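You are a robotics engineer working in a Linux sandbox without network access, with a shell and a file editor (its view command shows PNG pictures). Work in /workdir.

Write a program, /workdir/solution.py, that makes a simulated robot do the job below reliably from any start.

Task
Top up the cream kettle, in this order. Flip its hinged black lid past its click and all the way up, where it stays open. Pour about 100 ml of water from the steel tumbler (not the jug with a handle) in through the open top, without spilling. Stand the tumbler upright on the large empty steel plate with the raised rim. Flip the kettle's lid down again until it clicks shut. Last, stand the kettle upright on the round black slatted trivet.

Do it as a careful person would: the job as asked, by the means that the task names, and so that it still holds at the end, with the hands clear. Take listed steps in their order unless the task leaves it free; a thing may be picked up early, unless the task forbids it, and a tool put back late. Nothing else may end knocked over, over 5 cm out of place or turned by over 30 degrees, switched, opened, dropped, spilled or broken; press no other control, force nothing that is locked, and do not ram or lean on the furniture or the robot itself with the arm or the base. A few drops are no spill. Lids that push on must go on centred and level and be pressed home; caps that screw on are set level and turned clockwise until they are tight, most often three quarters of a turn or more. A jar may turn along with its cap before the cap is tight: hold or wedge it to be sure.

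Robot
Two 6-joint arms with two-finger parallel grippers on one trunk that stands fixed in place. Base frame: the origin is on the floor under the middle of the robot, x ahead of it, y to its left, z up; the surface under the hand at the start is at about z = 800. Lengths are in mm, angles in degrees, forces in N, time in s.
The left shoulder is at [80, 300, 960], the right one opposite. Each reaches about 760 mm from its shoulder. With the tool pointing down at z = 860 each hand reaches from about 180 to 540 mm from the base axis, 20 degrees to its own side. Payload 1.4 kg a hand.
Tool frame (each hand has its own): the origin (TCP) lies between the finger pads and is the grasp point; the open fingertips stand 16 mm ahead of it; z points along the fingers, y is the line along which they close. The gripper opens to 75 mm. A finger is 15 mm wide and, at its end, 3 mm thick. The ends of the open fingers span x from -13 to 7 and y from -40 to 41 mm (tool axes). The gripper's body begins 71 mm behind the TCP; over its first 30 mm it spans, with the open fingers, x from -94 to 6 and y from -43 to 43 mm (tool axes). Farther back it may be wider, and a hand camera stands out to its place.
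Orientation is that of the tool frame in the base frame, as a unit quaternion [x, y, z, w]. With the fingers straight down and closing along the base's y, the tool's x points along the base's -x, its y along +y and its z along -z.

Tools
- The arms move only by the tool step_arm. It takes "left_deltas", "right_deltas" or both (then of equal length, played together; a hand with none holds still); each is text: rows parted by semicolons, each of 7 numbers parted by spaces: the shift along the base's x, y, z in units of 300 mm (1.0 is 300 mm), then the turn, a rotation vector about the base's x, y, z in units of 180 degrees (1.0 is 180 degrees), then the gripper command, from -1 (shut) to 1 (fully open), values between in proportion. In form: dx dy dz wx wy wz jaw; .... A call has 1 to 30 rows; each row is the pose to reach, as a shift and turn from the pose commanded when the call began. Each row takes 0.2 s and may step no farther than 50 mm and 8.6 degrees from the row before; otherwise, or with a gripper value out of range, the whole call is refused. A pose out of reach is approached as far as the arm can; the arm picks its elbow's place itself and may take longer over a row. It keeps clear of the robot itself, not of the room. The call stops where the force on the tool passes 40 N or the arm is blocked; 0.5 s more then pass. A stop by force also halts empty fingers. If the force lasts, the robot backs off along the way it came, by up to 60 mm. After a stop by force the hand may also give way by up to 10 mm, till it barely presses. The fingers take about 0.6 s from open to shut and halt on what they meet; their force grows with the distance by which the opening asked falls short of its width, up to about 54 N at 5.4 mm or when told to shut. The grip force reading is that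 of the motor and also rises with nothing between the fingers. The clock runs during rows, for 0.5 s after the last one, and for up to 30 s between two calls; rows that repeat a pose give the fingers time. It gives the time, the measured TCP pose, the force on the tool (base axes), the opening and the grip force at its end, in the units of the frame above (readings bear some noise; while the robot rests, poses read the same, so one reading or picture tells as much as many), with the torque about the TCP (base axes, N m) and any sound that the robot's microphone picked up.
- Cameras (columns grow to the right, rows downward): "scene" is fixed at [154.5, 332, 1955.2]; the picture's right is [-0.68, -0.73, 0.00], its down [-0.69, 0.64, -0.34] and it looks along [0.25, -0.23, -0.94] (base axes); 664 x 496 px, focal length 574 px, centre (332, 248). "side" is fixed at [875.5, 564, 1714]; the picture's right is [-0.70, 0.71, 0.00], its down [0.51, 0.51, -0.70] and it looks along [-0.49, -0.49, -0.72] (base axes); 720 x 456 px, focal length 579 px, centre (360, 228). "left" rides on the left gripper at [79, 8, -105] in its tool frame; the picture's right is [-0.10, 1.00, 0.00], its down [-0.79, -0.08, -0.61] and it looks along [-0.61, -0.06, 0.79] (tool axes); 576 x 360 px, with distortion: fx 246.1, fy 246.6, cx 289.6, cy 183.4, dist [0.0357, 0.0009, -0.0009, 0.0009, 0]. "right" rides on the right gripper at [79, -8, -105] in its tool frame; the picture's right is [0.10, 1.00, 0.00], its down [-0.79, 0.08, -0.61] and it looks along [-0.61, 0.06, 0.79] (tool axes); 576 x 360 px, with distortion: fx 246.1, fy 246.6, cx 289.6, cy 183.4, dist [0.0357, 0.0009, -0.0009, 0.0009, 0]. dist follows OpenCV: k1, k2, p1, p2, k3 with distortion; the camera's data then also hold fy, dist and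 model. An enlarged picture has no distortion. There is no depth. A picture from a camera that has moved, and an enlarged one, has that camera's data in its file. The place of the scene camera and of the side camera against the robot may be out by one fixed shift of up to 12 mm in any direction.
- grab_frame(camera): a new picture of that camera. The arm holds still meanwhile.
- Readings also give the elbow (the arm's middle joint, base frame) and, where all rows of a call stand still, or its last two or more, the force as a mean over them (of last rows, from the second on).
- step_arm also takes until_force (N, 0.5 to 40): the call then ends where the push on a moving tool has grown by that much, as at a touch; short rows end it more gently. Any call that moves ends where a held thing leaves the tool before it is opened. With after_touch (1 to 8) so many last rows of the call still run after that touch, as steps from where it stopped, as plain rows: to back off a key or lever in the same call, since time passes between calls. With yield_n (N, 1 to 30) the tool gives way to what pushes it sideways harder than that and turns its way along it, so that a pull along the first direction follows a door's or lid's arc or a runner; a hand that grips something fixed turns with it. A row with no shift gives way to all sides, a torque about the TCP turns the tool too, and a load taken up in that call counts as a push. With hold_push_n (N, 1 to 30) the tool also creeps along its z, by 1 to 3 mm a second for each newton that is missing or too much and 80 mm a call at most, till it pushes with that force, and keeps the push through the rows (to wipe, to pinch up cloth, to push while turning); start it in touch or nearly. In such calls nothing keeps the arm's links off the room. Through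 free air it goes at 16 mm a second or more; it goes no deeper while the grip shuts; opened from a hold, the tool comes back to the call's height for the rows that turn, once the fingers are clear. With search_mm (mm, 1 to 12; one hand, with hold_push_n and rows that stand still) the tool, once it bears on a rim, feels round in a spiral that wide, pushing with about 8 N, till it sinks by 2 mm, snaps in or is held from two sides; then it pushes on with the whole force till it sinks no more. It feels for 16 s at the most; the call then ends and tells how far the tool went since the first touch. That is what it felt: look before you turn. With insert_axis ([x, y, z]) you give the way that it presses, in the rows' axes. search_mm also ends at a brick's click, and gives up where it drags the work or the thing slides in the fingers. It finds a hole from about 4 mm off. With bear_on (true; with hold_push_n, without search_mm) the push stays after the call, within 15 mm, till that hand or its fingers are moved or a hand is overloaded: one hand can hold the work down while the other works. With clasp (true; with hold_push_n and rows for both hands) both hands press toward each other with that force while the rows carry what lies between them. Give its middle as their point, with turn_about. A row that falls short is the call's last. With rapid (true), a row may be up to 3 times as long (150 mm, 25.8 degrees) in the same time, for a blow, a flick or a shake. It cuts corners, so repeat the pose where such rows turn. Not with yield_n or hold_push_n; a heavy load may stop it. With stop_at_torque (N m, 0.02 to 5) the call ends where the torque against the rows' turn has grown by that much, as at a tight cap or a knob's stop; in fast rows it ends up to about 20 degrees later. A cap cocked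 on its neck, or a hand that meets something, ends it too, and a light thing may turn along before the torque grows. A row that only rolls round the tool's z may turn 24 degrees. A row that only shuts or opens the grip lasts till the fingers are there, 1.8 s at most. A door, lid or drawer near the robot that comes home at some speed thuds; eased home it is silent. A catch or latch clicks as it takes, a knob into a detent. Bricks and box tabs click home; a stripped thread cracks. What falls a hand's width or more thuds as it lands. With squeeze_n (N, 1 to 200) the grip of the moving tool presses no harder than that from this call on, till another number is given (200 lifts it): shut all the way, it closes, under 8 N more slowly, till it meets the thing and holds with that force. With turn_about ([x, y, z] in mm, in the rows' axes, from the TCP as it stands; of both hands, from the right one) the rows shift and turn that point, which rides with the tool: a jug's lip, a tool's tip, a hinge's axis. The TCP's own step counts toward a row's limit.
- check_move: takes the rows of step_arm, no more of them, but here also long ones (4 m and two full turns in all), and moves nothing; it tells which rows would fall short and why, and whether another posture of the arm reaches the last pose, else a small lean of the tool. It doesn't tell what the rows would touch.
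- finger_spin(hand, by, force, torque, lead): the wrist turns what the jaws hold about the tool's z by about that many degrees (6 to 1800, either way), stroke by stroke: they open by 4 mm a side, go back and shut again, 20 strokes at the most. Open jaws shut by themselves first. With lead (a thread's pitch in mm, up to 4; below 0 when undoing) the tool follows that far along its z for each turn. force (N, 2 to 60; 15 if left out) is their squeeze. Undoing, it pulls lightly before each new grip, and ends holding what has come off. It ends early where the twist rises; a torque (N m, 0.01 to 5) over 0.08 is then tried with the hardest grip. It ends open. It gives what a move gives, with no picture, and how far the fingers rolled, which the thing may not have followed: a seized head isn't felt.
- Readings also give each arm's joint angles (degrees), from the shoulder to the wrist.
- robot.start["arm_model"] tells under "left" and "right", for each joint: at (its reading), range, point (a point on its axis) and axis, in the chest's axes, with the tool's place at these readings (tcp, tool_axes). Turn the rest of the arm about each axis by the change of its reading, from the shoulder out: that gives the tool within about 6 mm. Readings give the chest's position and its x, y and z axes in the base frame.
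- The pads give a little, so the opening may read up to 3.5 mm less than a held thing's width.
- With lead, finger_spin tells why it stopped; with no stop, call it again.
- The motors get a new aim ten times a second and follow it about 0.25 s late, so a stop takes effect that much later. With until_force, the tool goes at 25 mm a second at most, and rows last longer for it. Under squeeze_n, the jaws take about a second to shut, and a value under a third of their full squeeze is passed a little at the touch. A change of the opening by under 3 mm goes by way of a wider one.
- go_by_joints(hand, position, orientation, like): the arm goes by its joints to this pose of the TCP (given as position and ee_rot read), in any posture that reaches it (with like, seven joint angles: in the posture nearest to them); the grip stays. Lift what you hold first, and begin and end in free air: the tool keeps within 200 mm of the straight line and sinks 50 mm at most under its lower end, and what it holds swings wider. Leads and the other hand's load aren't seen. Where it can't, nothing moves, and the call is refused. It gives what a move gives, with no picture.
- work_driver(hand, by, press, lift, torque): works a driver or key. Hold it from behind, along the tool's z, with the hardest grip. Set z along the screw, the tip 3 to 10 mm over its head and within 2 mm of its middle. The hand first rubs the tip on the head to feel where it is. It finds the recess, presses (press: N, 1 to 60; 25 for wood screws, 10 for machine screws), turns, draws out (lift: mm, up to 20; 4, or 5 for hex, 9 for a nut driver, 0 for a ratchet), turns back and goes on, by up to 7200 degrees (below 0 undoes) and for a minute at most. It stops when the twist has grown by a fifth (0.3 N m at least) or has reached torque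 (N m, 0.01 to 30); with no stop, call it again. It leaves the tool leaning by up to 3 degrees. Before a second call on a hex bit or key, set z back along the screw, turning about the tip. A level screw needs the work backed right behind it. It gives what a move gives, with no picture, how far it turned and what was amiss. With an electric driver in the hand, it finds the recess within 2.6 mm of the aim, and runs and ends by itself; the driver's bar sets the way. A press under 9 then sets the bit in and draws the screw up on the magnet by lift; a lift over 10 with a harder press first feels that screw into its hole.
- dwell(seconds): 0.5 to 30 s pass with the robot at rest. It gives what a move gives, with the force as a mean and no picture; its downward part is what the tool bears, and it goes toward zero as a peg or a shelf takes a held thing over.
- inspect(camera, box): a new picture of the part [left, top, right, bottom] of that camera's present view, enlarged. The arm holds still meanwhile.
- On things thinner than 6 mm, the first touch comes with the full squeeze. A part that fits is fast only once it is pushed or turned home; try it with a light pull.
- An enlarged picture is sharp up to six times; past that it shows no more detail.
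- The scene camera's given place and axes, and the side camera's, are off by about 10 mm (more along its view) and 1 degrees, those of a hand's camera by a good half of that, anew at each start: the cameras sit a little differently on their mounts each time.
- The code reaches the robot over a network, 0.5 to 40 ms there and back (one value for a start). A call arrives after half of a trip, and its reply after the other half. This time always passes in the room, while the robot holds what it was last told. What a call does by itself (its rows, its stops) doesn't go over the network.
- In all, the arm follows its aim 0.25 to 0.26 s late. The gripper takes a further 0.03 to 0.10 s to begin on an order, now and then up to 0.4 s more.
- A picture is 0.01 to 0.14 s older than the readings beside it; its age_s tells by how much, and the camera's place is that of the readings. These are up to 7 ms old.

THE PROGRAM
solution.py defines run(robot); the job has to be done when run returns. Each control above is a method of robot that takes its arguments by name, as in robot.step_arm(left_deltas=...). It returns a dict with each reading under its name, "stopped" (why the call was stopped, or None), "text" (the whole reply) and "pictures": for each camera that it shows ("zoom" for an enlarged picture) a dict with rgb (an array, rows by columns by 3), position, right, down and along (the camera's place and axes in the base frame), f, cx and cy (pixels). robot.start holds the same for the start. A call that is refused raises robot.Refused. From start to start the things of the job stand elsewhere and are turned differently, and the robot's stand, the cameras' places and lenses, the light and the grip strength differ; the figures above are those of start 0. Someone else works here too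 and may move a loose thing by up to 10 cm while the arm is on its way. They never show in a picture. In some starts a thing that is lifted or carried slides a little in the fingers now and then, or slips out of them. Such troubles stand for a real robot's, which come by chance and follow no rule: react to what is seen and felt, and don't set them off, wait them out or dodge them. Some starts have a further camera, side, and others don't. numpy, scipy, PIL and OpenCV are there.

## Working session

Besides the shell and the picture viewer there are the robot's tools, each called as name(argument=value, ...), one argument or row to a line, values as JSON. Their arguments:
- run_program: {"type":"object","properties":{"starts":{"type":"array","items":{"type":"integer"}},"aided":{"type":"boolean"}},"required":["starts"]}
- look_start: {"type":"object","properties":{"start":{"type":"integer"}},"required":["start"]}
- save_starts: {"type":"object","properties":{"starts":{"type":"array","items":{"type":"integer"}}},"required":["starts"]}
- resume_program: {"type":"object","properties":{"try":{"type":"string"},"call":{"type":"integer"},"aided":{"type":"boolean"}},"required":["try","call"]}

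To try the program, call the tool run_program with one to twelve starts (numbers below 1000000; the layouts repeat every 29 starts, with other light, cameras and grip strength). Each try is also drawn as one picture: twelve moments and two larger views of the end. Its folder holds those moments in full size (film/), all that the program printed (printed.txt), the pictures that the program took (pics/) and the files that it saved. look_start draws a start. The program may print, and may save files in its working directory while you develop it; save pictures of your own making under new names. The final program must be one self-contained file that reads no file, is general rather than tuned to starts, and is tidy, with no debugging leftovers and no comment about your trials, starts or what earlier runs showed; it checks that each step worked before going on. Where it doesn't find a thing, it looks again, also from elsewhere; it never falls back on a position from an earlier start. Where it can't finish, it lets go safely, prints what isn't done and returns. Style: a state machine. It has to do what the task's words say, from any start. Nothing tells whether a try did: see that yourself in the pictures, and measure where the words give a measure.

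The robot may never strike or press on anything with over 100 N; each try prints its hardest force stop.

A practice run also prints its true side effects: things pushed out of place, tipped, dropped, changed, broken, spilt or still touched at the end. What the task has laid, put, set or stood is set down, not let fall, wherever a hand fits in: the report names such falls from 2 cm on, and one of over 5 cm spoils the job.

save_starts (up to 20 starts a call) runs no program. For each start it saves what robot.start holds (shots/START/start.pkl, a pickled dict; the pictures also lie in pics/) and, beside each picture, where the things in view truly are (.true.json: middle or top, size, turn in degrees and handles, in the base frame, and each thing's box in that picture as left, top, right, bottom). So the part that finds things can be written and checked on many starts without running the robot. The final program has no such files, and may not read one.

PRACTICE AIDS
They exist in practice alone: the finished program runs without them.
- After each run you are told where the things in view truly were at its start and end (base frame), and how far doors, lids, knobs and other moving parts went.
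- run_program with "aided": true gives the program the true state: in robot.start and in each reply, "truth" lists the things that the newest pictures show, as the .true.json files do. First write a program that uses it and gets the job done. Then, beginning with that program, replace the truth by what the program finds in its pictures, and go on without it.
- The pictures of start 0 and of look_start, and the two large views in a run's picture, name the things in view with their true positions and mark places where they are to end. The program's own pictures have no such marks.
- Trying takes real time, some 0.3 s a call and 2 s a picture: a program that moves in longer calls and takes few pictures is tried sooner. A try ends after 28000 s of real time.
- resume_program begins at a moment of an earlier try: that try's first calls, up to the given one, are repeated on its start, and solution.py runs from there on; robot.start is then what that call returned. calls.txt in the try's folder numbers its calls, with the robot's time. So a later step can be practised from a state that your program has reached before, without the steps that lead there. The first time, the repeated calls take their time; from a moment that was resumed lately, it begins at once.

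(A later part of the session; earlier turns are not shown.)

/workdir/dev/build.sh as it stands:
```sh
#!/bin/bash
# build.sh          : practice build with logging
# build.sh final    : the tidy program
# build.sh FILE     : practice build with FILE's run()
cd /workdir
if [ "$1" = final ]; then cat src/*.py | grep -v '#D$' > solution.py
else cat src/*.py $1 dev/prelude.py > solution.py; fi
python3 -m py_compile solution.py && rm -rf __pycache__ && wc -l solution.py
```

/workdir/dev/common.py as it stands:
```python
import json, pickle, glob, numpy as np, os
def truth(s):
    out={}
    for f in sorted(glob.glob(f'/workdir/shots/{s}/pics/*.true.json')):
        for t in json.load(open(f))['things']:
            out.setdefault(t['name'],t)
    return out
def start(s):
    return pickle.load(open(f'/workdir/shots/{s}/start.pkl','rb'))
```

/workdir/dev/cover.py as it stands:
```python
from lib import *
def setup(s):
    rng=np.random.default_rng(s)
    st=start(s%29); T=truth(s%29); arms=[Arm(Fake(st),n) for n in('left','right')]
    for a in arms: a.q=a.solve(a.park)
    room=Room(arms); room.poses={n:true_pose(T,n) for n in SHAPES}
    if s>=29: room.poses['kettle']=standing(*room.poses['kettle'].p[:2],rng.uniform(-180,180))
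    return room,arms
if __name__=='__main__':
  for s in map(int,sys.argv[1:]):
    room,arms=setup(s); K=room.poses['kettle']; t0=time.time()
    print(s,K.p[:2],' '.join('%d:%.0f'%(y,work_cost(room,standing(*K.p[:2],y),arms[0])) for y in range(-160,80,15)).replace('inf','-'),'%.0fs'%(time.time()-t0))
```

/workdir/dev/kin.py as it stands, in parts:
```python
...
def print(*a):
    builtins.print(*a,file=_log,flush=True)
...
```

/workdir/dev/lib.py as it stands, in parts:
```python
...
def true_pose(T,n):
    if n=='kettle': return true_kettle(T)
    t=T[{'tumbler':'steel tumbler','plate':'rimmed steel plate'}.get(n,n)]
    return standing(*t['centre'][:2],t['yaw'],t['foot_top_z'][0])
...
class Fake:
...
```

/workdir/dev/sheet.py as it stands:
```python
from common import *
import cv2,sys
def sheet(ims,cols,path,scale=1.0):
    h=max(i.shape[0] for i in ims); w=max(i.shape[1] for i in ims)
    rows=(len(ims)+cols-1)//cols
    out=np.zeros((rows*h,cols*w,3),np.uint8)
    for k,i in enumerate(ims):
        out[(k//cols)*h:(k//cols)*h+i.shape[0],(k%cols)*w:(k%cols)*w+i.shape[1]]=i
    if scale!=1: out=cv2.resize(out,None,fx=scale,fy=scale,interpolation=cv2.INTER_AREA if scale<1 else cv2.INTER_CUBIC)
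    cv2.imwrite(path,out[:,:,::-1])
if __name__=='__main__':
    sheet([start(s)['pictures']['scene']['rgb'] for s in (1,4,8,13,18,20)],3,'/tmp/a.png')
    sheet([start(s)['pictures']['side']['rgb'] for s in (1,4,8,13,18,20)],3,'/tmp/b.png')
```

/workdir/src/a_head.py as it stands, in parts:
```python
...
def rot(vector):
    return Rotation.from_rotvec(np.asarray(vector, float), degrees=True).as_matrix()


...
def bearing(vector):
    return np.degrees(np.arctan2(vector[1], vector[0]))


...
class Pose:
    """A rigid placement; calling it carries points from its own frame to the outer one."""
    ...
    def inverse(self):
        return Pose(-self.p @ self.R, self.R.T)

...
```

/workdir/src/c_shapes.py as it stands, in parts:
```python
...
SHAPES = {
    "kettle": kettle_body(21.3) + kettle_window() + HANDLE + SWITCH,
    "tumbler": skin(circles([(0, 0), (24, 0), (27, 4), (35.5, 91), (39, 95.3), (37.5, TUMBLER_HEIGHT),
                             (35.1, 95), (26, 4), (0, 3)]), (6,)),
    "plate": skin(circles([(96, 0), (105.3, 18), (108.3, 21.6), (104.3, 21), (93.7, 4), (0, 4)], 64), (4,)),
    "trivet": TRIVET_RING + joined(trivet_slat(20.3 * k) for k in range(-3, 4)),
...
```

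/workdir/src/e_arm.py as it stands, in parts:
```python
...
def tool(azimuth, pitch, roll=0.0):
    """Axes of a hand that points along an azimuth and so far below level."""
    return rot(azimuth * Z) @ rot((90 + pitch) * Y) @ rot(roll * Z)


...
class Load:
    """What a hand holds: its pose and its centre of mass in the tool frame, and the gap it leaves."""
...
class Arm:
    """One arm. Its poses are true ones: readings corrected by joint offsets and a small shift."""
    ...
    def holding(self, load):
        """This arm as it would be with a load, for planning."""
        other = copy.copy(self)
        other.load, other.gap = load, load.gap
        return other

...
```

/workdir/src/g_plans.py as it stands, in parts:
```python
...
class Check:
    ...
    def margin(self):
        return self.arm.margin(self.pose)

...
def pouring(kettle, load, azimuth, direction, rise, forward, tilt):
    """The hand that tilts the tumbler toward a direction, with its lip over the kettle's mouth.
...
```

```bash
cd /workdir; dev/build.sh; cd dev; ./py again.py 035_start5 40 2>&1 | tail -3; grep -E "camera|offsets|sight|turned" /tmp/again/035_start5/log.txt | cut -c1-140
```

```text
1982 solution.py
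ends at 41 step_arm
[17 31s] camera left [ 39.4  30.5 -18.7] [65.7]
[19 35s] camera left [ 6.  -1.6 -3.2] [63.4]
[21 39s] camera left [-20.1 -32.    5.9] [62.9]
[23 43s] offsets left [ 1.1  1.  -0.5  2.5  0.6  0.8  2.5 -1.3  0.9] rest [0.3 0.5 0.4 0.6 1.4 1.4]
[25 49s] camera right [  3.2 -18.8  -9.9] [65.8]
[27 53s] camera right [ 15.8 -58.4 -11.7] [70.4]
[29 57s] camera right [   4.9 -111.5   -9.2] [75.6]
[31 60s] offsets right [-0.2 -0.7 -0.3 -2.3 -0.   4.  -9.9 -1.2 -0.2] rest [0.1 0.5 0.4 0.5 0.4 3.9]
[38 97s] turned [78.9] 0.81 [ 0.1  0.5 -0.9]
[38 97s] sight right kettle [ 0.6 -2.7  3.6] [78.9]
```

run_program(
  starts=[60,61,65,69,70,71,73,74,76,77,79,80],
  aided=true,
)

```text
start 60: the program ran to its end; ended at 334 s after 178 calls; force stops 0; side effects: none; picture: runs/036_start60/film.png
truly, at the start (base frame, mm): kettle lid middle [468.0, -46.0, 999.0], turned to -0.0 degrees (shut 0.0, open 82.0); steel tumbler middle [394.0, 165.0, 848.0], turned -7.0 degrees; kettle middle [440.0, -51.0, 898.0], turned -169.0 degrees; rimmed steel plate middle [446.0, 374.0, 811.0], turned 106.0 degrees; trivet middle [499.0, -282.0, 809.0], turned -91.0 degrees; kitchen scale tare button middle [629.0, -320.0, 819.0], slid to -0.0 (shut 0.0, open 2.0); spoon middle [632.0, 295.0, 809.0], turned -88.0 degrees; kettle switch middle [398.0, 39.0, 822.0], turned to -0.0 degrees (shut 0.0, open 14.0); noodle saucepan middle [699.0, 382.0, 846.0], turned -87.0 degrees; kitchen scale middle [715.0, -265.0, 809.0], turned -90.0 degrees; school tiffin box lid middle [685.0, 125.0, 852.0], turned -90.0 degrees; school tiffin box middle [685.0, 125.0, 828.0], turned -90.0 degrees; fork middle [748.0, 265.0, 811.0], turned -90.0 degrees; checked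 dish cloth middle [714.0, -57.0, 802.0], its own corners [[610.0, 45.0, 804.0], [612.0, -161.0, 801.0], [819.0, -157.0, 801.0], [815.0, 45.0, 801.0]], 100% lying open; masala cup middle [805.0, 325.0, 811.0], turned -90.0 degrees
truly, at the end (base frame, mm): kettle lid middle [494.0, -279.0, 1017.0], turned to -0.0 degrees (shut 0.0, open 82.0); steel tumbler middle [452.0, 372.0, 852.0], turned 29.0 degrees; kettle middle [504.0, -305.0, 916.0], turned -68.0 degrees; rimmed steel plate middle [446.0, 374.0, 811.0], turned 106.0 degrees; trivet middle [499.0, -282.0, 809.0], turned -91.0 degrees; kettle switch middle [423.0, -363.0, 840.0], turned to 0.0 degrees (shut 0.0, open 14.0)
truly, parts that move: kettle lid turns from 0 (shut) to 82 (open) degrees: -0 at the start, -0 to 82 on the way, -0 at the end; kitchen scale tare button slides from 0 (shut) to 2 (open) mm: -0 at the start, -0 to -0 on the way, -0 at the end; kettle switch turns from 0 (shut) to 14 (open) degrees: -0 at the start, -0 to -0 on the way, 0 at the end; blender speed dial turns from 0 (shut) to 120 (open) degrees: 0 at the start, 0 to 0 on the way, 0 at the end; blender drive turns from 0 (shut) to 180 (open) degrees: 0 at the start, 0 to 0 on the way, 0 at the end
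The kettle is topped up and stands on the trivet; the tumbler stands on the plate.

start 61: the program ran to its end; ended at 200 s after 149 calls; force stops 0; side effects: tumbler tipped; spilled 140 ml or g; spilled 22 ml, which were soaked up; something was spilt; picture: runs/036_start61/film.png
truly, at the start (base frame, mm): kettle lid middle [540.0, 58.0, 999.0], turned to -0.0 degrees (shut 0.0, open 82.0); steel tumbler middle [507.0, 206.0, 848.0], turned -96.0 degrees; kettle middle [512.0, 54.0, 898.0], turned -172.0 degrees; rimmed steel plate middle [504.0, 445.0, 811.0], turned -1.0 degrees; trivet middle [527.0, -187.0, 809.0], turned 3.0 degrees; kettle switch middle [474.0, 146.0, 822.0], turned to -0.0 degrees (shut 0.0, open 14.0); kitchen scale tare button middle [679.0, -270.0, 819.0], slid to -0.0 (shut 0.0, open 2.0); spoon middle [682.0, 345.0, 809.0], turned -88.0 degrees; school tiffin box lid middle [735.0, 175.0, 852.0], turned -90.0 degrees; school tiffin box middle [735.0, 175.0, 828.0], turned -90.0 degrees; kitchen scale middle [765.0, -215.0, 809.0], turned -90.0 degrees; noodle saucepan middle [749.0, 432.0, 846.0], turned -87.0 degrees; fork middle [798.0, 315.0, 811.0], turned -90.0 degrees
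truly, at the end (base frame, mm): kettle lid middle [515.0, 10.0, 1056.0], turned to 81.8 degrees (shut 0.0, open 82.0); steel tumbler middle [498.0, 198.0, 833.0], turned 1.0 degrees; kettle middle [525.0, 28.0, 898.0], turned -121.0 degrees; rimmed steel plate middle [504.0, 445.0, 811.0], turned -1.0 degrees; trivet middle [527.0, -187.0, 809.0], turned 3.0 degrees; kettle switch middle [430.0, 58.0, 822.0], turned to 0.0 degrees (shut 0.0, open 14.0)
truly, parts that move: kettle lid turns from 0 (shut) to 82 (open) degrees: -0 at the start, -0 to 82 on the way, 81.8 at the end; kettle switch turns from 0 (shut) to 14 (open) degrees: -0 at the start, -0 to -0 on the way, 0 at the end; kitchen scale tare button slides from 0 (shut) to 2 (open) mm: -0 at the start, -0 to -0 on the way, -0 at the end; blender speed dial turns from 0 (shut) to 120 (open) degrees: 0 at the start, 0 to 0 on the way, 0 at the end
pour: the left arm was stopped: stopped in row 9 (left hand): the held thing left the tool; the commanded pose is now the measured one
assess: the tumbler is not found standing anywhere
assess: the tumbler is not found standing anywhere
assess: the tumbler is not found standing anywhere
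assess: the tumbler is not found standing anywhere
assess: the tumbler is not found standing anywhere
assess: the tumbler is not found standing anywhere
assess: the tumbler is not found standing anywhere
assess: the tumbler is not found standing anywhere
assess: the tumbler is not found standing anywhere
assess: the tumbler is not found standing anywhere
Not done: pour the water into the kettle; stand the tumbler on the plate; shut the lid; stand the kettle on the trivet

start 65: the program ran to its end; ended at 268 s after 155 calls; force stops 0; side effects: none; picture: runs/036_start65/film.png
truly, at the start (base frame, mm): kettle lid middle [549.0, -31.0, 999.0], turned to -0.0 degrees (shut 0.0, open 82.0); steel tumbler middle [462.0, 162.0, 848.0], turned 112.0 degrees; kettle middle [552.0, -59.0, 898.0], turned -84.0 degrees; rimmed steel plate middle [513.0, 368.0, 811.0], turned 101.0 degrees; trivet middle [485.0, -288.0, 809.0], turned 177.0 degrees; kettle switch middle [458.0, -94.0, 822.0], turned to -0.0 degrees (shut 0.0, open 14.0); kitchen scale tare button middle [679.0, -370.0, 819.0], slid to -0.0 (shut 0.0, open 2.0); spoon middle [682.0, 245.0, 809.0], turned -88.0 degrees; noodle saucepan middle [749.0, 332.0, 846.0], turned -87.0 degrees; kitchen scale middle [765.0, -315.0, 809.0], turned -90.0 degrees; school tiffin box lid middle [735.0, 75.0, 852.0], turned -90.0 degrees; school tiffin box middle [735.0, 75.0, 828.0], turned -90.0 degrees; fork middle [798.0, 215.0, 811.0], turned -90.0 degrees; checked dish cloth middle [764.0, -107.0, 802.0], its own corners [[660.0, -5.0, 804.0], [662.0, -211.0, 801.0], [869.0, -207.0, 801.0], [865.0, -5.0, 801.0]], 100% lying open
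truly, at the end (base frame, mm): kettle lid middle [484.0, -283.0, 1017.0], turned to -0.0 degrees (shut 0.0, open 82.0); steel tumbler middle [516.0, 364.0, 852.0], turned 137.0 degrees; kettle middle [492.0, -309.0, 916.0], turned -71.0 degrees; rimmed steel plate middle [513.0, 368.0, 811.0], turned 101.0 degrees; trivet middle [485.0, -288.0, 809.0], turned 177.0 degrees; kettle switch middle [409.0, -363.0, 840.0], turned to 0.0 degrees (shut 0.0, open 14.0)
truly, parts that move: kettle lid turns from 0 (shut) to 82 (open) degrees: -0 at the start, -0 to 82 on the way, -0 at the end; kettle switch turns from 0 (shut) to 14 (open) degrees: -0 at the start, -0 to -0 on the way, 0 at the end; kitchen scale tare button slides from 0 (shut) to 2 (open) mm: -0 at the start, -0 to -0 on the way, -0 at the end; blender speed dial turns from 0 (shut) to 120 (open) degrees: 0 at the start, 0 to 0 on the way, 0 at the end
The kettle is topped up and stands on the trivet; the tumbler stands on the plate.

start 69: the program ran to its end; ended at 318 s after 171 calls; force stops 0; side effects: none; picture: runs/036_start69/film.png
truly, at the start (base frame, mm): kettle lid middle [516.0, 8.0, 999.0], turned to -0.0 degrees (shut 0.0, open 82.0); steel tumbler middle [460.0, 176.0, 848.0], turned -4.0 degrees; kettle middle [501.0, -16.0, 898.0], turned -121.0 degrees; rimmed steel plate middle [505.0, 405.0, 811.0], turned 68.0 degrees; trivet middle [530.0, -260.0, 809.0], turned -90.0 degrees; kitchen scale tare button middle [679.0, -320.0, 819.0], slid to -0.0 (shut 0.0, open 2.0); kettle switch middle [406.0, 14.0, 822.0], turned to -0.0 degrees (shut 0.0, open 14.0); spoon middle [682.0, 295.0, 809.0], turned -88.0 degrees; noodle saucepan middle [749.0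, 382.0, 846.0], turned -87.0 degrees; kitchen scale middle [765.0, -265.0, 809.0], turned -90.0 degrees; school tiffin box lid middle [735.0, 125.0, 852.0], turned -90.0 degrees; school tiffin box middle [735.0, 125.0, 828.0], turned -90.0 degrees; fork middle [798.0, 265.0, 811.0], turned -90.0 degrees
truly, at the end (base frame, mm): kettle lid middle [531.0, -255.0, 1017.0], turned to -0.0 degrees (shut 0.0, open 82.0); steel tumbler middle [504.0, 405.0, 852.0], turned 23.0 degrees; kettle middle [542.0, -281.0, 916.0], turned -66.0 degrees; rimmed steel plate middle [505.0, 405.0, 811.0], turned 68.0 degrees; trivet middle [530.0, -260.0, 809.0], turned -90.0 degrees; kettle switch middle [463.0, -342.0, 840.0], turned to 0.0 degrees (shut 0.0, open 14.0)
truly, parts that move: kettle lid turns from 0 (shut) to 82 (open) degrees: -0 at the start, -0 to 82 on the way, -0 at the end; kitchen scale tare button slides from 0 (shut) to 2 (open) mm: -0 at the start, -0 to -0 on the way, -0 at the end; kettle switch turns from 0 (shut) to 14 (open) degrees: -0 at the start, -0 to -0 on the way, 0 at the end; blender speed dial turns from 0 (shut) to 120 (open) degrees: 0 at the start, 0 to 0 on the way, 0 at the end
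The kettle is topped up and stands on the trivet; the tumbler stands on the plate.

start 70: the program ran to its end; ended at 374 s after 188 calls; force stops 0; side effects: none; picture: runs/036_start70/film.png
truly, at the start (base frame, mm): kettle lid middle [490.0, -80.0, 999.0], turned to -0.0 degrees (shut 0.0, open 82.0); steel tumbler middle [472.0, 135.0, 848.0], turned -89.0 degrees; kettle middle [468.0, -63.0, 898.0], turned 142.0 degrees; rimmed steel plate middle [446.0, 310.0, 811.0], turned 2.0 degrees; trivet middle [489.0, -340.0, 809.0], turned 87.0 degrees; kitchen scale tare button middle [629.0, -370.0, 819.0], slid to -0.0 (shut 0.0, open 2.0); spoon middle [632.0, 245.0, 809.0], turned -88.0 degrees; kettle switch middle [509.0, 28.0, 822.0], turned to -0.0 degrees (shut 0.0, open 14.0); noodle saucepan middle [699.0, 332.0, 846.0], turned -87.0 degrees; kitchen scale middle [715.0, -315.0, 809.0], turned -90.0 degrees; school tiffin box lid middle [685.0, 75.0, 852.0], turned -90.0 degrees; school tiffin box middle [685.0, 75.0, 828.0], turned -90.0 degrees; fork middle [748.0, 215.0, 811.0], turned -90.0 degrees; checked dish cloth middle [714.0, -107.0, 802.0], its own corners [[610.0, -5.0, 804.0], [612.0, -211.0, 801.0], [819.0, -207.0, 801.0], [815.0, -5.0, 801.0]], 100% lying open; masala cup middle [805.0, 275.0, 811.0], turned -90.0 degrees; batter pot middle [700.0, 610.0, 846.0], turned -90.0 degrees
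truly, at the end (base frame, mm): kettle lid middle [487.0, -320.0, 1017.0], turned to -0.0 degrees (shut 0.0, open 82.0); steel tumbler middle [447.0, 305.0, 852.0], turned -66.0 degrees; kettle middle [490.0, -347.0, 916.0], turned -81.0 degrees; rimmed steel plate middle [446.0, 310.0, 811.0], turned 2.0 degrees; trivet middle [489.0, -340.0, 809.0], turned 87.0 degrees; kettle switch middle [399.0, -386.0, 840.0], turned to 0.0 degrees (shut 0.0, open 14.0)
truly, parts that move: kettle lid turns from 0 (shut) to 82 (open) degrees: -0 at the start, -0 to 82 on the way, -0 at the end; kitchen scale tare button slides from 0 (shut) to 2 (open) mm: -0 at the start, -0 to -0 on the way, -0 at the end; kettle switch turns from 0 (shut) to 14 (open) degrees: -0 at the start, -0 to -0 on the way, 0 at the end; blender speed dial turns from 0 (shut) to 120 (open) degrees: 0 at the start, 0 to 0 on the way, 0 at the end; blender drive turns from 0 (shut) to 180 (open) degrees: 0 at the start, 0 to 0 on the way, 0 at the end
The kettle is topped up and stands on the trivet; the tumbler stands on the plate.

start 71: the program ran to its end; ended at 316 s after 169 calls; force stops 0; side effects: none; picture: runs/036_start71/film.png
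truly, at the start (base frame, mm): kettle lid middle [502.0, -76.0, 999.0], turned to -0.0 degrees (shut 0.0, open 82.0); steel tumbler middle [431.0, 99.0, 848.0], turned 27.0 degrees; kettle middle [529.0, -69.0, 898.0], turned 15.0 degrees; rimmed steel plate middle [496.0, 416.0, 811.0], turned 90.0 degrees; trivet middle [496.0, -336.0, 809.0], turned -163.0 degrees; kettle switch middle [578.0, -156.0, 822.0], turned to -0.0 degrees (shut 0.0, open 14.0); kitchen scale tare button middle [679.0, -370.0, 819.0], slid to -0.0 (shut 0.0, open 2.0); spoon middle [682.0, 245.0, 809.0], turned -88.0 degrees; noodle saucepan middle [749.0, 332.0, 846.0], turned -87.0 degrees; kitchen scale middle [765.0, -315.0, 809.0], turned -90.0 degrees; school tiffin box lid middle [735.0, 75.0, 852.0], turned -90.0 degrees; school tiffin box middle [735.0, 75.0, 828.0], turned -90.0 degrees; fork middle [798.0, 215.0, 811.0], turned -90.0 degrees; checked dish cloth middle [764.0, -107.0, 802.0], its own corners [[660.0, -5.0, 804.0], [662.0, -211.0, 801.0], [869.0, -207.0, 801.0], [865.0, -5.0, 801.0]], 100% lying open
truly, at the end (base frame, mm): kettle lid middle [500.0, -333.0, 1017.0], turned to -0.0 degrees (shut 0.0, open 82.0); steel tumbler middle [504.0, 410.0, 852.0], turned 68.0 degrees; kettle middle [505.0, -360.0, 916.0], turned -77.0 degrees; rimmed steel plate middle [496.0, 416.0, 811.0], turned 90.0 degrees; trivet middle [496.0, -336.0, 809.0], turned -163.0 degrees; kettle switch middle [417.0, -406.0, 840.0], turned to 0.0 degrees (shut 0.0, open 14.0)
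truly, parts that move: kettle lid turns from 0 (shut) to 82 (open) degrees: -0 at the start, -0 to 82 on the way, -0 at the end; kettle switch turns from 0 (shut) to 14 (open) degrees: -0 at the start, -0 to -0 on the way, 0 at the end; kitchen scale tare button slides from 0 (shut) to 2 (open) mm: -0 at the start, -0 to -0 on the way, -0 at the end; blender speed dial turns from 0 (shut) to 120 (open) degrees: 0 at the start, 0 to 0 on the way, 0 at the end
The kettle is topped up and stands on the trivet; the tumbler stands on the plate.

start 73: the program ran to its end; ended at 321 s after 175 calls; force stops 0; side effects: none; picture: runs/036_start73/film.png
truly, at the start (base frame, mm): kettle lid middle [487.0, -22.0, 999.0], turned to -0.0 degrees (shut 0.0, open 82.0); steel tumbler middle [487.0, 144.0, 848.0], turned 125.0 degrees; kettle middle [514.0, -30.0, 898.0], turned -14.0 degrees; rimmed steel plate middle [525.0, 334.0, 811.0], turned 179.0 degrees; trivet middle [494.0, -283.0, 809.0], turned -160.0 degrees; kettle switch middle [514.0, -129.0, 822.0], turned to -0.0 degrees (shut 0.0, open 14.0); kitchen scale tare button middle [679.0, -320.0, 819.0], slid to -0.0 (shut 0.0, open 2.0); spoon middle [682.0, 295.0, 809.0], turned -88.0 degrees; noodle saucepan middle [749.0, 382.0, 846.0], turned -87.0 degrees; kitchen scale middle [765.0, -265.0, 809.0], turned -90.0 degrees; school tiffin box lid middle [735.0, 125.0, 852.0], turned -90.0 degrees; school tiffin box middle [735.0, 125.0, 828.0], turned -90.0 degrees; fork middle [798.0, 265.0, 811.0], turned -90.0 degrees; checked dish cloth middle [764.0, -57.0, 802.0], its own corners [[660.0, 45.0, 804.0], [662.0, -161.0, 801.0], [869.0, -157.0, 801.0], [865.0, 45.0, 801.0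]], 100% lying open
truly, at the end (base frame, mm): kettle lid middle [491.0, -280.0, 1017.0], turned to -0.0 degrees (shut 0.0, open 82.0); steel tumbler middle [523.0, 334.0, 852.0], turned 153.0 degrees; kettle middle [498.0, -307.0, 916.0], turned -75.0 degrees; rimmed steel plate middle [525.0, 334.0, 811.0], turned 179.0 degrees; trivet middle [494.0, -283.0, 809.0], turned -160.0 degrees; kettle switch middle [411.0, -356.0, 840.0], turned to 0.0 degrees (shut 0.0, open 14.0)
truly, parts that move: kettle lid turns from 0 (shut) to 82 (open) degrees: -0 at the start, -0 to 82 on the way, -0 at the end; kettle switch turns from 0 (shut) to 14 (open) degrees: -0 at the start, -0 to -0 on the way, 0 at the end; kitchen scale tare button slides from 0 (shut) to 2 (open) mm: -0 at the start, -0 to -0 on the way, -0 at the end; blender speed dial turns from 0 (shut) to 120 (open) degrees: 0 at the start, 0 to 0 on the way, 0 at the end; blender drive turns from 0 (shut) to 180 (open) degrees: 0 at the start, 0 to 0 on the way, 0 at the end
The kettle is topped up and stands on the trivet; the tumbler stands on the plate.

start 74: the program ran to its end; ended at 357 s after 175 calls; force stops 0; side effects: none; picture: runs/036_start74/film.png
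truly, at the start (base frame, mm): kettle lid middle [509.0, -16.0, 999.0], turned to -0.0 degrees (shut 0.0, open 82.0); steel tumbler middle [545.0, 198.0, 848.0], turned 61.0 degrees; kettle middle [506.0, 12.0, 898.0], turned 98.0 degrees; rimmed steel plate middle [529.0, 524.0, 811.0], turned -94.0 degrees; trivet middle [558.0, -244.0, 809.0], turned 173.0 degrees; kettle switch middle [598.0, 49.0, 822.0], turned to -0.0 degrees (shut 0.0, open 14.0); kitchen scale tare button middle [729.0, -270.0, 819.0], slid to -0.0 (shut 0.0, open 2.0); spoon middle [732.0, 345.0, 809.0], turned -88.0 degrees; school tiffin box lid middle [785.0, 175.0, 852.0], turned -90.0 degrees; school tiffin box middle [785.0, 175.0, 828.0], turned -90.0 degrees; kitchen scale middle [815.0, -215.0, 809.0], turned -90.0 degrees; noodle saucepan middle [799.0, 432.0, 846.0], turned -87.0 degrees
truly, at the end (base frame, mm): kettle lid middle [556.0, -235.0, 1017.0], turned to -0.0 degrees (shut 0.0, open 82.0); steel tumbler middle [530.0, 520.0, 852.0], turned 99.0 degrees; kettle middle [530.0, -246.0, 916.0], turned -157.0 degrees; rimmed steel plate middle [529.0, 524.0, 811.0], turned -94.0 degrees; trivet middle [558.0, -244.0, 809.0], turned 173.0 degrees; kettle switch middle [470.0, -167.0, 840.0], turned to 0.0 degrees (shut 0.0, open 14.0)
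truly, parts that move: kettle lid turns from 0 (shut) to 82 (open) degrees: -0 at the start, -0 to 82 on the way, -0 at the end; kettle switch turns from 0 (shut) to 14 (open) degrees: -0 at the start, -0 to -0 on the way, 0 at the end; kitchen scale tare button slides from 0 (shut) to 2 (open) mm: -0 at the start, -0 to -0 on the way, -0 at the end; blender speed dial turns from 0 (shut) to 120 (open) degrees: 0 at the start, 0 to 0 on the way, 0 at the end
The kettle is topped up and stands on the trivet; the tumbler stands on the plate.

start 76: the program ran to its end; ended at 379 s after 188 calls; force stops 0; side effects: none; picture: runs/036_start76/film.png
truly, at the start (base frame, mm): kettle lid middle [481.0, -26.0, 999.0], turned to -0.0 degrees (shut 0.0, open 82.0); steel tumbler middle [446.0, 267.0, 848.0], turned -108.0 degrees; kettle middle [482.0, 2.0, 898.0], turned 88.0 degrees; rimmed steel plate middle [457.0, 463.0, 811.0], turned -8.0 degrees; trivet middle [480.0, -260.0, 809.0], turned -90.0 degrees; kitchen scale tare button middle [629.0, -320.0, 819.0], slid to -0.0 (shut 0.0, open 2.0); kitchen scale middle [715.0, -265.0, 809.0], turned -90.0 degrees; spoon middle [632.0, 295.0, 809.0], turned -88.0 degrees; kettle switch middle [579.0, 24.0, 822.0], turned to -0.0 degrees (shut 0.0, open 14.0); checked dish cloth middle [714.0, -57.0, 802.0], its own corners [[610.0, 45.0, 804.0], [612.0, -161.0, 801.0], [819.0, -157.0, 801.0], [815.0, 45.0, 801.0]], 100% lying open; noodle saucepan middle [699.0, 382.0, 846.0], turned -87.0 degrees; school tiffin box lid middle [685.0, 125.0, 852.0], turned -90.0 degrees; school tiffin box middle [685.0, 125.0, 828.0], turned -90.0 degrees
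truly, at the end (base frame, mm): kettle lid middle [482.0, -256.0, 1017.0], turned to -0.0 degrees (shut 0.0, open 82.0); steel tumbler middle [467.0, 467.0, 852.0], turned -73.0 degrees; kettle middle [491.0, -283.0, 916.0], turned -72.0 degrees; rimmed steel plate middle [457.0, 463.0, 811.0], turned -8.0 degrees; trivet middle [480.0, -260.0, 809.0], turned -90.0 degrees; kettle switch middle [407.0, -336.0, 840.0], turned to 0.0 degrees (shut 0.0, open 14.0)
truly, parts that move: kettle lid turns from 0 (shut) to 82 (open) degrees: -0 at the start, -0 to 82 on the way, -0 at the end; kitchen scale tare button slides from 0 (shut) to 2 (open) mm: -0 at the start, -0 to -0 on the way, -0 at the end; kettle switch turns from 0 (shut) to 14 (open) degrees: -0 at the start, -0 to -0 on the way, 0 at the end; blender speed dial turns from 0 (shut) to 120 (open) degrees: 0 at the start, 0 to 0 on the way, 0 at the end; blender drive turns from 0 (shut) to 180 (open) degrees: 0 at the start, 0 to 0 on the way, 0 at the end
The kettle is topped up and stands on the trivet; the tumbler stands on the plate.

start 77: the program ran to its end; ended at 318 s after 169 calls; force stops 0; side effects: none; picture: runs/036_start77/film.png
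truly, at the start (base frame, mm): kettle lid middle [457.0, -20.0, 999.0], turned to -0.0 degrees (shut 0.0, open 82.0); steel tumbler middle [509.0, 173.0, 848.0], turned 165.0 degrees; kettle middle [484.0, -28.0, 898.0], turned -14.0 degrees; rimmed steel plate middle [518.0, 454.0, 811.0], turned -90.0 degrees; trivet middle [486.0, -283.0, 809.0], turned -26.0 degrees; kettle switch middle [484.0, -127.0, 822.0], turned to -0.0 degrees (shut 0.0, open 14.0); kitchen scale tare button middle [679.0, -320.0, 819.0], slid to -0.0 (shut 0.0, open 2.0); spoon middle [682.0, 295.0, 809.0], turned -88.0 degrees; noodle saucepan middle [749.0, 382.0, 846.0], turned -87.0 degrees; kitchen scale middle [765.0, -265.0, 809.0], turned -90.0 degrees; school tiffin box lid middle [735.0, 125.0, 852.0], turned -90.0 degrees; school tiffin box middle [735.0, 125.0, 828.0], turned -90.0 degrees; fork middle [798.0, 265.0, 811.0], turned -90.0 degrees; checked dish cloth middle [764.0, -57.0, 802.0], its own corners [[660.0, 45.0, 804.0], [662.0, -161.0, 801.0], [869.0, -157.0, 801.0], [865.0, 45.0, 801.0]], 100% lying open
truly, at the end (base frame, mm): kettle lid middle [484.0, -278.0, 1017.0], turned to -0.0 degrees (shut 0.0, open 82.0); steel tumbler middle [525.0, 450.0, 852.0], turned -161.0 degrees; kettle middle [492.0, -305.0, 916.0], turned -72.0 degrees; rimmed steel plate middle [518.0, 454.0, 811.0], turned -90.0 degrees; trivet middle [486.0, -283.0, 809.0], turned -26.0 degrees; kettle switch middle [408.0, -358.0, 840.0], turned to 0.0 degrees (shut 0.0, open 14.0)
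truly, parts that move: kettle lid turns from 0 (shut) to 82 (open) degrees: -0 at the start, -0 to 82 on the way, -0 at the end; kettle switch turns from 0 (shut) to 14 (open) degrees: -0 at the start, -0 to -0 on the way, 0 at the end; kitchen scale tare button slides from 0 (shut) to 2 (open) mm: -0 at the start, -0 to -0 on the way, -0 at the end; blender speed dial turns from 0 (shut) to 120 (open) degrees: 0 at the start, 0 to 0 on the way, 0 at the end
The kettle is topped up and stands on the trivet; the tumbler stands on the plate.

start 79: the program ran to its end; ended at 263 s after 152 calls; force stops 0; side effects: none; picture: runs/036_start79/film.png
truly, at the start (base frame, mm): kettle lid middle [527.0, -72.0, 999.0], turned to -0.0 degrees (shut 0.0, open 82.0); steel tumbler middle [575.0, 83.0, 848.0], turned -147.0 degrees; kettle middle [526.0, -100.0, 898.0], turned -91.0 degrees; rimmed steel plate middle [555.0, 342.0, 811.0], turned -10.0 degrees; trivet middle [560.0, -330.0, 809.0], turned -86.0 degrees; kettle switch middle [429.0, -123.0, 822.0], turned to -0.0 degrees (shut 0.0, open 14.0); kitchen scale tare button middle [729.0, -370.0, 819.0], slid to -0.0 (shut 0.0, open 2.0); spoon middle [732.0, 245.0, 809.0], turned -88.0 degrees; noodle saucepan middle [799.0, 332.0, 846.0], turned -87.0 degrees; kitchen scale middle [815.0, -315.0, 809.0], turned -90.0 degrees; school tiffin box lid middle [785.0, 75.0, 852.0], turned -90.0 degrees
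truly, at the end (base frame, mm): kettle lid middle [559.0, -326.0, 1017.0], turned to -0.0 degrees (shut 0.0, open 82.0); steel tumbler middle [550.0, 336.0, 852.0], turned -124.0 degrees; kettle middle [568.0, -353.0, 916.0], turned -69.0 degrees; rimmed steel plate middle [555.0, 342.0, 811.0], turned -10.0 degrees; trivet middle [560.0, -330.0, 809.0], turned -86.0 degrees; kettle switch middle [487.0, -410.0, 840.0], turned to 0.0 degrees (shut 0.0, open 14.0)
truly, parts that move: kettle lid turns from 0 (shut) to 82 (open) degrees: -0 at the start, -0 to 82 on the way, -0 at the end; kettle switch turns from 0 (shut) to 14 (open) degrees: -0 at the start, -0 to -0 on the way, 0 at the end; kitchen scale tare button slides from 0 (shut) to 2 (open) mm: -0 at the start, -0 to -0 on the way, -0 at the end; blender speed dial turns from 0 (shut) to 120 (open) degrees: 0 at the start, 0 to 0 on the way, 0 at the end; top drawer slides from 0 (shut) to 475 (open) mm: 0 at the start, 0 to 0 on the way, 0 at the end; blender drive turns from 0 (shut) to 180 (open) degrees: 0 at the start, 0 to 0 on the way, 0 at the end
The kettle is topped up and stands on the trivet; the tumbler stands on the plate.

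start 80: the program ran to its end; ended at 252 s after 250 calls; force stops 0; side effects: tumbler tipped; spilled 144 ml or g; spilled 18 ml, which were soaked up; something was spilt; picture: runs/036_start80/film.png
truly, at the start (base frame, mm): kettle lid middle [571.0, 17.0, 999.0], turned to -0.0 degrees (shut 0.0, open 82.0); steel tumbler middle [495.0, 219.0, 848.0], turned -126.0 degrees; kettle middle [570.0, -11.0, 898.0], turned -90.0 degrees; rimmed steel plate middle [498.0, 439.0, 811.0], turned 28.0 degrees; trivet middle [530.0, -210.0, 809.0], turned -90.0 degrees; kettle switch middle [473.0, -35.0, 822.0], turned to -0.0 degrees (shut 0.0, open 14.0); kitchen scale tare button middle [679.0, -270.0, 819.0], slid to -0.0 (shut 0.0, open 2.0); spoon middle [682.0, 345.0, 809.0], turned -88.0 degrees; school tiffin box lid middle [735.0, 175.0, 852.0], turned -90.0 degrees; school tiffin box middle [735.0, 175.0, 828.0], turned -90.0 degrees; kitchen scale middle [765.0, -215.0, 809.0], turned -90.0 degrees; noodle saucepan middle [749.0, 432.0, 846.0], turned -87.0 degrees; fork middle [798.0, 315.0, 811.0], turned -90.0 degrees
truly, at the end (base frame, mm): kettle lid middle [570.0, -33.0, 1056.0], turned to 82.0 degrees (shut 0.0, open 82.0); steel tumbler middle [517.0, 286.0, 832.0], turned -162.0 degrees; kettle middle [570.0, -11.0, 898.0], turned -90.0 degrees; rimmed steel plate middle [498.0, 443.0, 811.0], turned 29.0 degrees; trivet middle [530.0, -210.0, 809.0], turned -90.0 degrees; kettle switch middle [473.0, -35.0, 822.0], turned to 0.0 degrees (shut 0.0, open 14.0)
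truly, parts that move: kettle lid turns from 0 (shut) to 82 (open) degrees: -0 at the start, -0 to 82 on the way, 82 at the end; kettle switch turns from 0 (shut) to 14 (open) degrees: -0 at the start, -0 to -0 on the way, 0 at the end; kitchen scale tare button slides from 0 (shut) to 2 (open) mm: -0 at the start, -0 to -0 on the way, -0 at the end; blender speed dial turns from 0 (shut) to 120 (open) degrees: 0 at the start, 0 to 0 on the way, 0 at the end
assess: the tumbler is not found standing anywhere
assess: the tumbler is not found standing anywhere
assess: the tumbler is not found standing anywhere
assess: the tumbler is not found standing anywhere
assess: the tumbler is not found standing anywhere
assess: the tumbler is not found standing anywhere
assess: the tumbler is not found standing anywhere
assess: the tumbler is not found standing anywhere
assess: the tumbler is not found standing anywhere
assess: the tumbler is not found standing anywhere
assess: the tumbler is not found standing anywhere
Not done: pour the water into the kettle; stand the tumbler on the plate; shut the lid; stand the kettle on the trivet
```

```bash
cd /workdir; for s in 61 80; do awk '/===== take_tumbler/{f=1} f{print; if(/===== assess/)exit}' runs/036_start$s/log.txt | grep -vE "levels|measure|turned" | sed -E 's/ +/ /g' | cut -c1-175; echo; done
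```

```text
[72 139s] ===== take_tumbler
[73 139s] water 65.5 0.99 165.37
[73 139s] pitch 45
[73 139s] plan reach the tumbler's place left 0 margin 61 clear 50
[74 145s] mv l [506.6 241. 934.1] e [-1.4 -0.4 0.8] [0.1 0.2 0.1] F [-4.8 0.3 -0.5] gap 75.0 w 
[76 145s] sight left tumbler [ 1. 1.5 -0.2] [76.]
[77 148s] mv l [509.1 241.7 934.2] e [1.1 0.3 0.9] [ 0. -0.1 -0.1] F [-4. -0.5 -1. ] gap 36.0 w 
[78 149s] mv l [510.4 240.8 914.4] e [-0.6 0.6 1.1] [-0.1 -0.3 -0.3] F [0.1 0. 1.8] gap 36.0 w 
[79 150s] mv l [514.3 239.6 896.6] e [0.7 0.4 0.8] [-0. 0. -0.] F [0. 0.8 2.7] gap 36.0 w 
[80 152s] mv l [515.4 237.8 881.7] e [-0. -0.6 -1.6] [-0. 0. -0.] F [-1. 0.1 2.5] gap 36.0 w 
[80 152s] at tumbler [507.7 206.3 800. 1. 0. ] TRUE [507. 206. 800. -96. 0.]
[81 154s] mv l [515.7 236. 880.9] e [ 0.3 -2.4 -2.4] [-0.6 0.1 -0.1] F [0.3 0.2 2.9] gap 9.9 w 
[81 154s] gripped tumbler [507.7 206.3 800. 1. 0. ] TRUE [506. 206. 800. -97. 1.]
[82 156s] mv l [514.9 239.7 923.2] e [-0.5 1.3 -5.1] [0.5 1. 0.2] F [ 0.3 -0.2 -5.7] gap 9.8 w 2.45
[83 156s] pinched [-2.8 1.8 0.6 2.3 0.2]
[83 156s] see_load tumbler [509. 213.2 837.7 -11.7 2.8] slide 2.31 sup 0.71 gap 9.8 TRUE [506. 210. 838. -97. 2.]
[83 156s] ===== pour
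[83 156s] pour (np.float64(-46.8776647829182), np.float64(-181.8776647829182), 22, 18) 11
[84 163s] ===== recover
[85 164s] mv l [ 521.9 218.2 1041.7] e [-0. 0.7 -0.1] [0.1 0.1 0.1] F [0.4 0.1 0.5] gap 0.0 w 2.45
[86 165s] mv l [ 521.9 218.4 1041.6] e [-0. 0.9 -0.2] [-0.1 0.1 0.2] F [-1. -0.6 0.4] gap 36.0 w 
[87 167s] mv l [ 516.3 218.1 1050.8] e [ 0.3 -0.5 -10.2] [ 0.2 1.5 -0.1] F [ 0.1 -0.2 -2.3] gap 36.0 w 
[88 168s] mv l [ 506.5 220.3 1089.8] e [-0.7 1.4 -0.3] [ 0.1 0.2 -0.1] F [-0.2 -0.7 -1.6] gap 36.0 w 
[88 168s] let go tumbler [507.7 206.3 800. 1. 0. ] TRUE [498. 198. 774. 1. 82.]
[88 168s] ===== assess

[53 97s] ===== take_tumbler
[54 97s] water 65.5 1.0 165.37
[54 97s] pitch 45
[54 97s] plan reach the tumbler's place left 0 margin 62 clear 50
[55 104s] mv l [494.2 255.4 930.3] e [-0.9 1.1 -3. ] [ 0.3 0.7 -0.3] F [-3.6 -0.4 -0.3] gap 74.9 w 
[57 104s] sight left tumbler [ 4.3 1.7 -0.2] [76.2]
[58 106s] mv l [495.9 254.1 934.2] e [ 0.7 -0.2 0.9] [-0.1 -0.1 -0. ] F [-2.9 -0.5 -0.1] gap 36.1 w 
[59 107s] mv l [497.8 253.5 914.4] e [-0.3 0.4 1.1] [-0.2 -0. -0.1] F [-0.1 -0.6 1.5] gap 36.1 w 
[60 109s] mv l [501.2 252.2 897.7] e [0.5 0.1 1.9] [ 0.1 -0.4 0.1] F [1.2 0.6 2.2] gap 36.1 w 
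[61 110s] mv l [502.5 250.9 882. ] e [-0.1 -0.5 -1.3] [-0. 0.2 -0. ] F [-0.3 0.6 1.4] gap 36.1 w 
[61 110s] at tumbler [495.6 219.1 800. -0.8 0. ] TRUE [ 495. 219. 800. -126. 0.]
[62 112s] mv l [503. 247.8 882. ] e [ 0.4 -3.6 -1.3] [-1.1 0.1 -0.3] F [-1.4 0. 1.9] gap 9.9 w 
[62 112s] gripped tumbler [495.6 219.1 800. -0.8 0. ] TRUE [ 494. 219. 799. -128. 1.]
[63 114s] mv l [501.1 253.5 922.3] e [-1.5 2.1 -6. ] [ 0.8 0.9 -0.1] F [-1.2 -0.9 -5.4] gap 5.3 w 2.45
[64 114s] pinched [ 13. 3. 11.8 11.3 -10.7]
[64 114s] see_load tumbler [511.4 236.9 815.3 -8.7 15.1] slide 17.78 sup 0.4 gap 5.3 TRUE [ 499. 236. 788. -117. 23.]
[64 114s] ===== regrip
[65 116s] mv l [503.3 250.2 933.7] e [ 0.7 -1.2 3.4] [-0.4 -0.2 0.2] F [-0.2 -0.5 -3.4] gap 2.7 w 2.45
[66 116s] pinched [-8.2 -1.1 3.4 -0.2 0. ]
[66 116s] see_load tumbler [504.6 215.2 852.4 -10.3 0.7] slide 0.22 sup 0.26 gap 2.7 TRUE [ 512. 281. 812. -148. 74.]
[67 119s] mv l [506.5 250. 914.4] e [ 3.9 -1.5 8.7] [-0.4 -1.7 -0.2] F [-0.2 0.4 1.4] gap 2.3 w 2.45
[68 120s] mv l [505.6 251.4 894.8] e [ 3. -0. 5.5] [-0. -1.1 -0.2] F [-1.8 -1.3 1.7] gap 2.3 w 2.45
[69 122s] mv l [507.6 251. 887. ] e [ 5. -0.4 5.7] [ 0. -1.4 -0.3] F [ 1.1 -0.5 4.7] gap 2.3 w 0.0
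[69 122s] set down tumbler [502.6 218.7 801.6 -10.8 1.4] TRUE [ 519. 287. 778. -167. 83.]
[70 123s] mv l [507.5 250.4 887.9] e [ 4.9 -1. 6.6] [-0.2 -1.4 -0.4] F [ 3.4 -0.4 -0.7] gap 2.3 w 0.0
[71 124s] mv l [507.5 250.2 887.8] e [-0.1 -0.8 0.8] [-0.2 -0. -0.2] F [-1.1 -0.8 0.4] gap 36.5 w 
[72 126s] mv l [503.7 251.5 903.5] e [-0.3 0.1 -4.2] [0.2 0.4 0. ] F [-1. -1. -1.9] gap 36.5 w 
[73 127s] mv l [499.4 252.8 937.4] e [ 0.6 -0.4 -0.2] [-0.1 0.1 0.2] F [ 0.2 0.8 -1.9] gap 36.5 w 
[73 127s] let go tumbler [502.6 218.7 800. -10.8 0. ] TRUE [ 517. 286. 780. -162. 83.]
[73 127s] ===== assess
```

```bash
cd /workdir/dev; cat /tmp/pp.py | head -20; cat > /tmp/b1.py <<'E'
from lib import *
st=start(0); print({k:[j['range'] for j in v['joints']] if isinstance(v,dict) and 'joints' in v else None for k,v in st['arm_model'].items()})
arm=Arm(Fake(st),'left')
for pitch in (35,45,55):
  print('pitch',pitch)
  grip=Pose((4,0,50),tool(0,pitch,180)); held=grip.inverse(); ld=Load('tumbler',held,held(38*Z),63,2.4); a=arm.holding(ld); rows=[]
  for s in range(29):
    T=truth(s); P={n:true_pose(T,n) for n in SHAPES}; row=[]
    for sg in (1,-1):
        r=[]
        for n in('tumbler','plate'):
            b=bearing(P[n].p-arm.base)
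            r.append(max(min(arm.margin(Pose(P[n].p+h*Z,rot((b+sg*az)*Z))@grip) for h in (0,45)) for az in range(40,150,5)))
        b=bearing(P['kettle'].p-arm.base)
        m=max((min(a.margin(pouring(P['kettle'],ld,b+sg*az,b+sg*(az+w),22,0,t)) for t in(28,70)),az,w) for az in range(20,150,10) for w in (90,-90))
        row.append(f'{r[0]:.0f} {r[1]:.0f} {m[0]:.0f}({m[1]},{m[2]})')
    rows.append(f'{s}: '+' | '.join(row))
  print(';  '.join(rows))
E
./py /tmp/b1.py
```

```text
from lib import *
from cover import setup
for s in map(int,sys.argv[1:]):
    room,arms=setup(s); K=room.poses['kettle']; arm=arms[0]; t0=time.time()
    c,turn=best_turn(room, lambda trial: work_cost(trial, arm), 12); t1=time.time()
    how=plan_pour(room.imagined(K.turned(turn*Z),LID_OPEN),arm.holding(tumbler_load(arm,2.4)))[1] if c<np.inf else None
    print('%2d'%s,K.p[:2],'%.0f'%length(K.p[:2]-arm.base[:2]),'T',room.poses['tumbler'].p[:2],'%.0f'%c,turn,how and np.array([how[0],how[0]-how[1],*how[2:]]),better_place(room,arm) if c>80 else '','%.0fs %.0fs'%(t1-t0,time.time()-t1),flush=True)
{'left': None, 'right': None}
pitch 35
0: 33 33 1(50,90) | 33 33 1(50,90);  1: 13 26 -12(100,90) | 13 26 -12(100,90);  2: 34 33 11(60,90) | 34 33 11(60,90);  3: 29 27 11(60,90) | 29 27 11(60,90);  4: 28 25 1(50,90) | 28 25 1(50,90);  5: 25 30 -12(90,90) | 25 30 -12(90,90);  6: 26 29 -9(40,90) | 26 29 -9(40,90);  7: 31 28 -0(50,90) | 31 28 -0(50,90);  8: 25 33 -9(40,90) | 25 33 -9(40,90);  9: 23 28 0(50,90) | 23 28 0(50,90);  10: 29 24 -12(90,90) | 29 24 -12(90,90);  11: 32 28 11(60,90) | 32 28 11(60,90);  12: 30 33 0(50,90) | 30 33 0(50,90);  13: 31 29 0(50,90) | 31 29 0(50,90);  14: 32 28 0(50,90) | 32 28 0(50,90);  15: 29 28 12(60,90) | 29 28 12(60,90);  16: 25 24 1(50,90) | 25 24 1(50,90);  17: 29 24 0(50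,90) | 29 24 0(50,90);  18: 33 31 12(60,90) | 33 31 12(60,90);  19: 28 26 13(60,90) | 28 26 13(60,90);  20: -7 24 -12(100,90) | -7 24 -12(100,90);  21: 14 25 -9(40,90) | 14 25 -9(40,90);  22: 30 28 0(50,90) | 30 28 0(50,90);  23: 24 30 13(60,90) | 24 30 13(60,90);  24: 25 33 11(60,90) | 25 33 11(60,90);  25: 28 23 11(60,90) | 28 23 11(60,90);  26: 31 31 12(60,90) | 31 31 12(60,90);  27: 26 25 -9(40,90) | 26 25 -9(40,90);  28: 33 33 12(60,90) | 33 33 12(60,90)
pitch 45
0: 34 35 2(50,90) | 34 35 2(50,90);  1: 13 25 -12(100,90) | 13 25 -12(100,90);  2: 36 34 9(60,90) | 36 34 9(60,90);  3: 29 27 6(60,90) | 29 27 6(60,90);  4: 29 23 2(50,90) | 29 23 2(50,90);  5: 24 31 -12(100,90) | 24 31 -12(100,90);  6: 24 29 -7(40,90) | 24 29 -7(40,90);  7: 32 29 -7(40,90) | 32 29 -7(40,90);  8: 24 33 -7(40,90) | 24 33 -7(40,90);  9: 22 28 2(50,90) | 22 28 2(50,90);  10: 29 23 -12(100,90) | 29 23 -12(100,90);  11: 33 29 3(60,90) | 33 29 3(60,90);  12: 30 35 2(50,90) | 30 35 2(50,90);  13: 32 29 -3(50,90) | 32 29 -3(50,90);  14: 33 28 1(50,90) | 33 28 1(50,90);  15: 29 28 12(60,90) | 29 28 12(60,90);  16: 24 23 2(50,90) | 24 23 2(50,90);  17: 29 22 2(50,90) | 29 22 2(50,90);  18: 35 32 11(60,90) | 35 32 11(60,90);  19: 27 25 13(60,90) | 27 25 13(60,90);  20: -10 22 -12(100,90) | -10 22 -12(100,90);  21: 14 24 -7(40,90) | 14 24 -7(40,90);  22: 30 28 -7(40,90) | 30 28 -7(40,90);  23: 23 30 13(60,90) | 23 30 13(60,90);  24: 24 34 6(60,90) | 24 34 6(60,90);  25: 28 22 7(60,90) | 28 22 7(60,90);  26: 32 32 12(60,90) | 32 32 12(60,90);  27: 24 23 -12(100,90) | 24 23 -12(100,90);  28: 34 34 11(60,90) | 34 34 11(60,90)
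pitch 55
0: 32 33 2(50,90) | 32 33 2(50,90);  1: 12 23 -12(110,90) | 12 23 -12(110,90);  2: 35 33 3(50,90) | 35 33 3(50,90);  3: 28 26 3(50,90) | 28 26 3(50,90);  4: 27 21 2(50,90) | 27 21 2(50,90);  5: 22 30 -12(110,90) | 22 30 -12(110,90);  6: 22 28 -12(80,90) | 22 28 -12(80,90);  7: 31 27 -8(40,90) | 31 27 -8(40,90);  8: 22 32 -12(80,90) | 22 32 -12(80,90);  9: 20 26 -7(40,90) | 20 26 -7(40,90);  10: 28 21 -12(110,90) | 28 21 -12(110,90);  11: 31 28 3(50,90) | 31 28 3(50,90);  12: 29 33 -7(40,90) | 29 33 -7(40,90);  13: 31 28 -7(40,90) | 31 28 -7(40,90);  14: 31 26 -7(40,90) | 31 26 -7(40,90);  15: 28 26 3(50,90) | 28 26 3(50,90);  16: 22 21 2(50,90) | 22 21 2(50,90);  17: 28 21 -7(40,90) | 28 21 -7(40,90);  18: 33 31 3(50,90) | 33 31 3(50,90);  19: 26 23 12(60,90) | 26 23 12(60,90);  20: -11 21 -12(110,90) | -11 21 -12(110,90);  21: 13 22 -12(90,90) | 13 22 -12(90,90);  22: 29 27 -7(40,90) | 29 27 -7(40,90);  23: 21 29 13(60,90) | 21 29 13(60,90);  24: 22 32 3(50,90) | 22 32 3(50,90);  25: 27 21 3(50,90) | 27 21 3(50,90);  26: 31 31 3(50,90) | 31 31 3(50,90);  27: 22 21 -12(80,90) | 22 21 -12(80,90);  28: 32 33 3(50,90) | 32 33 3(50,90)
```

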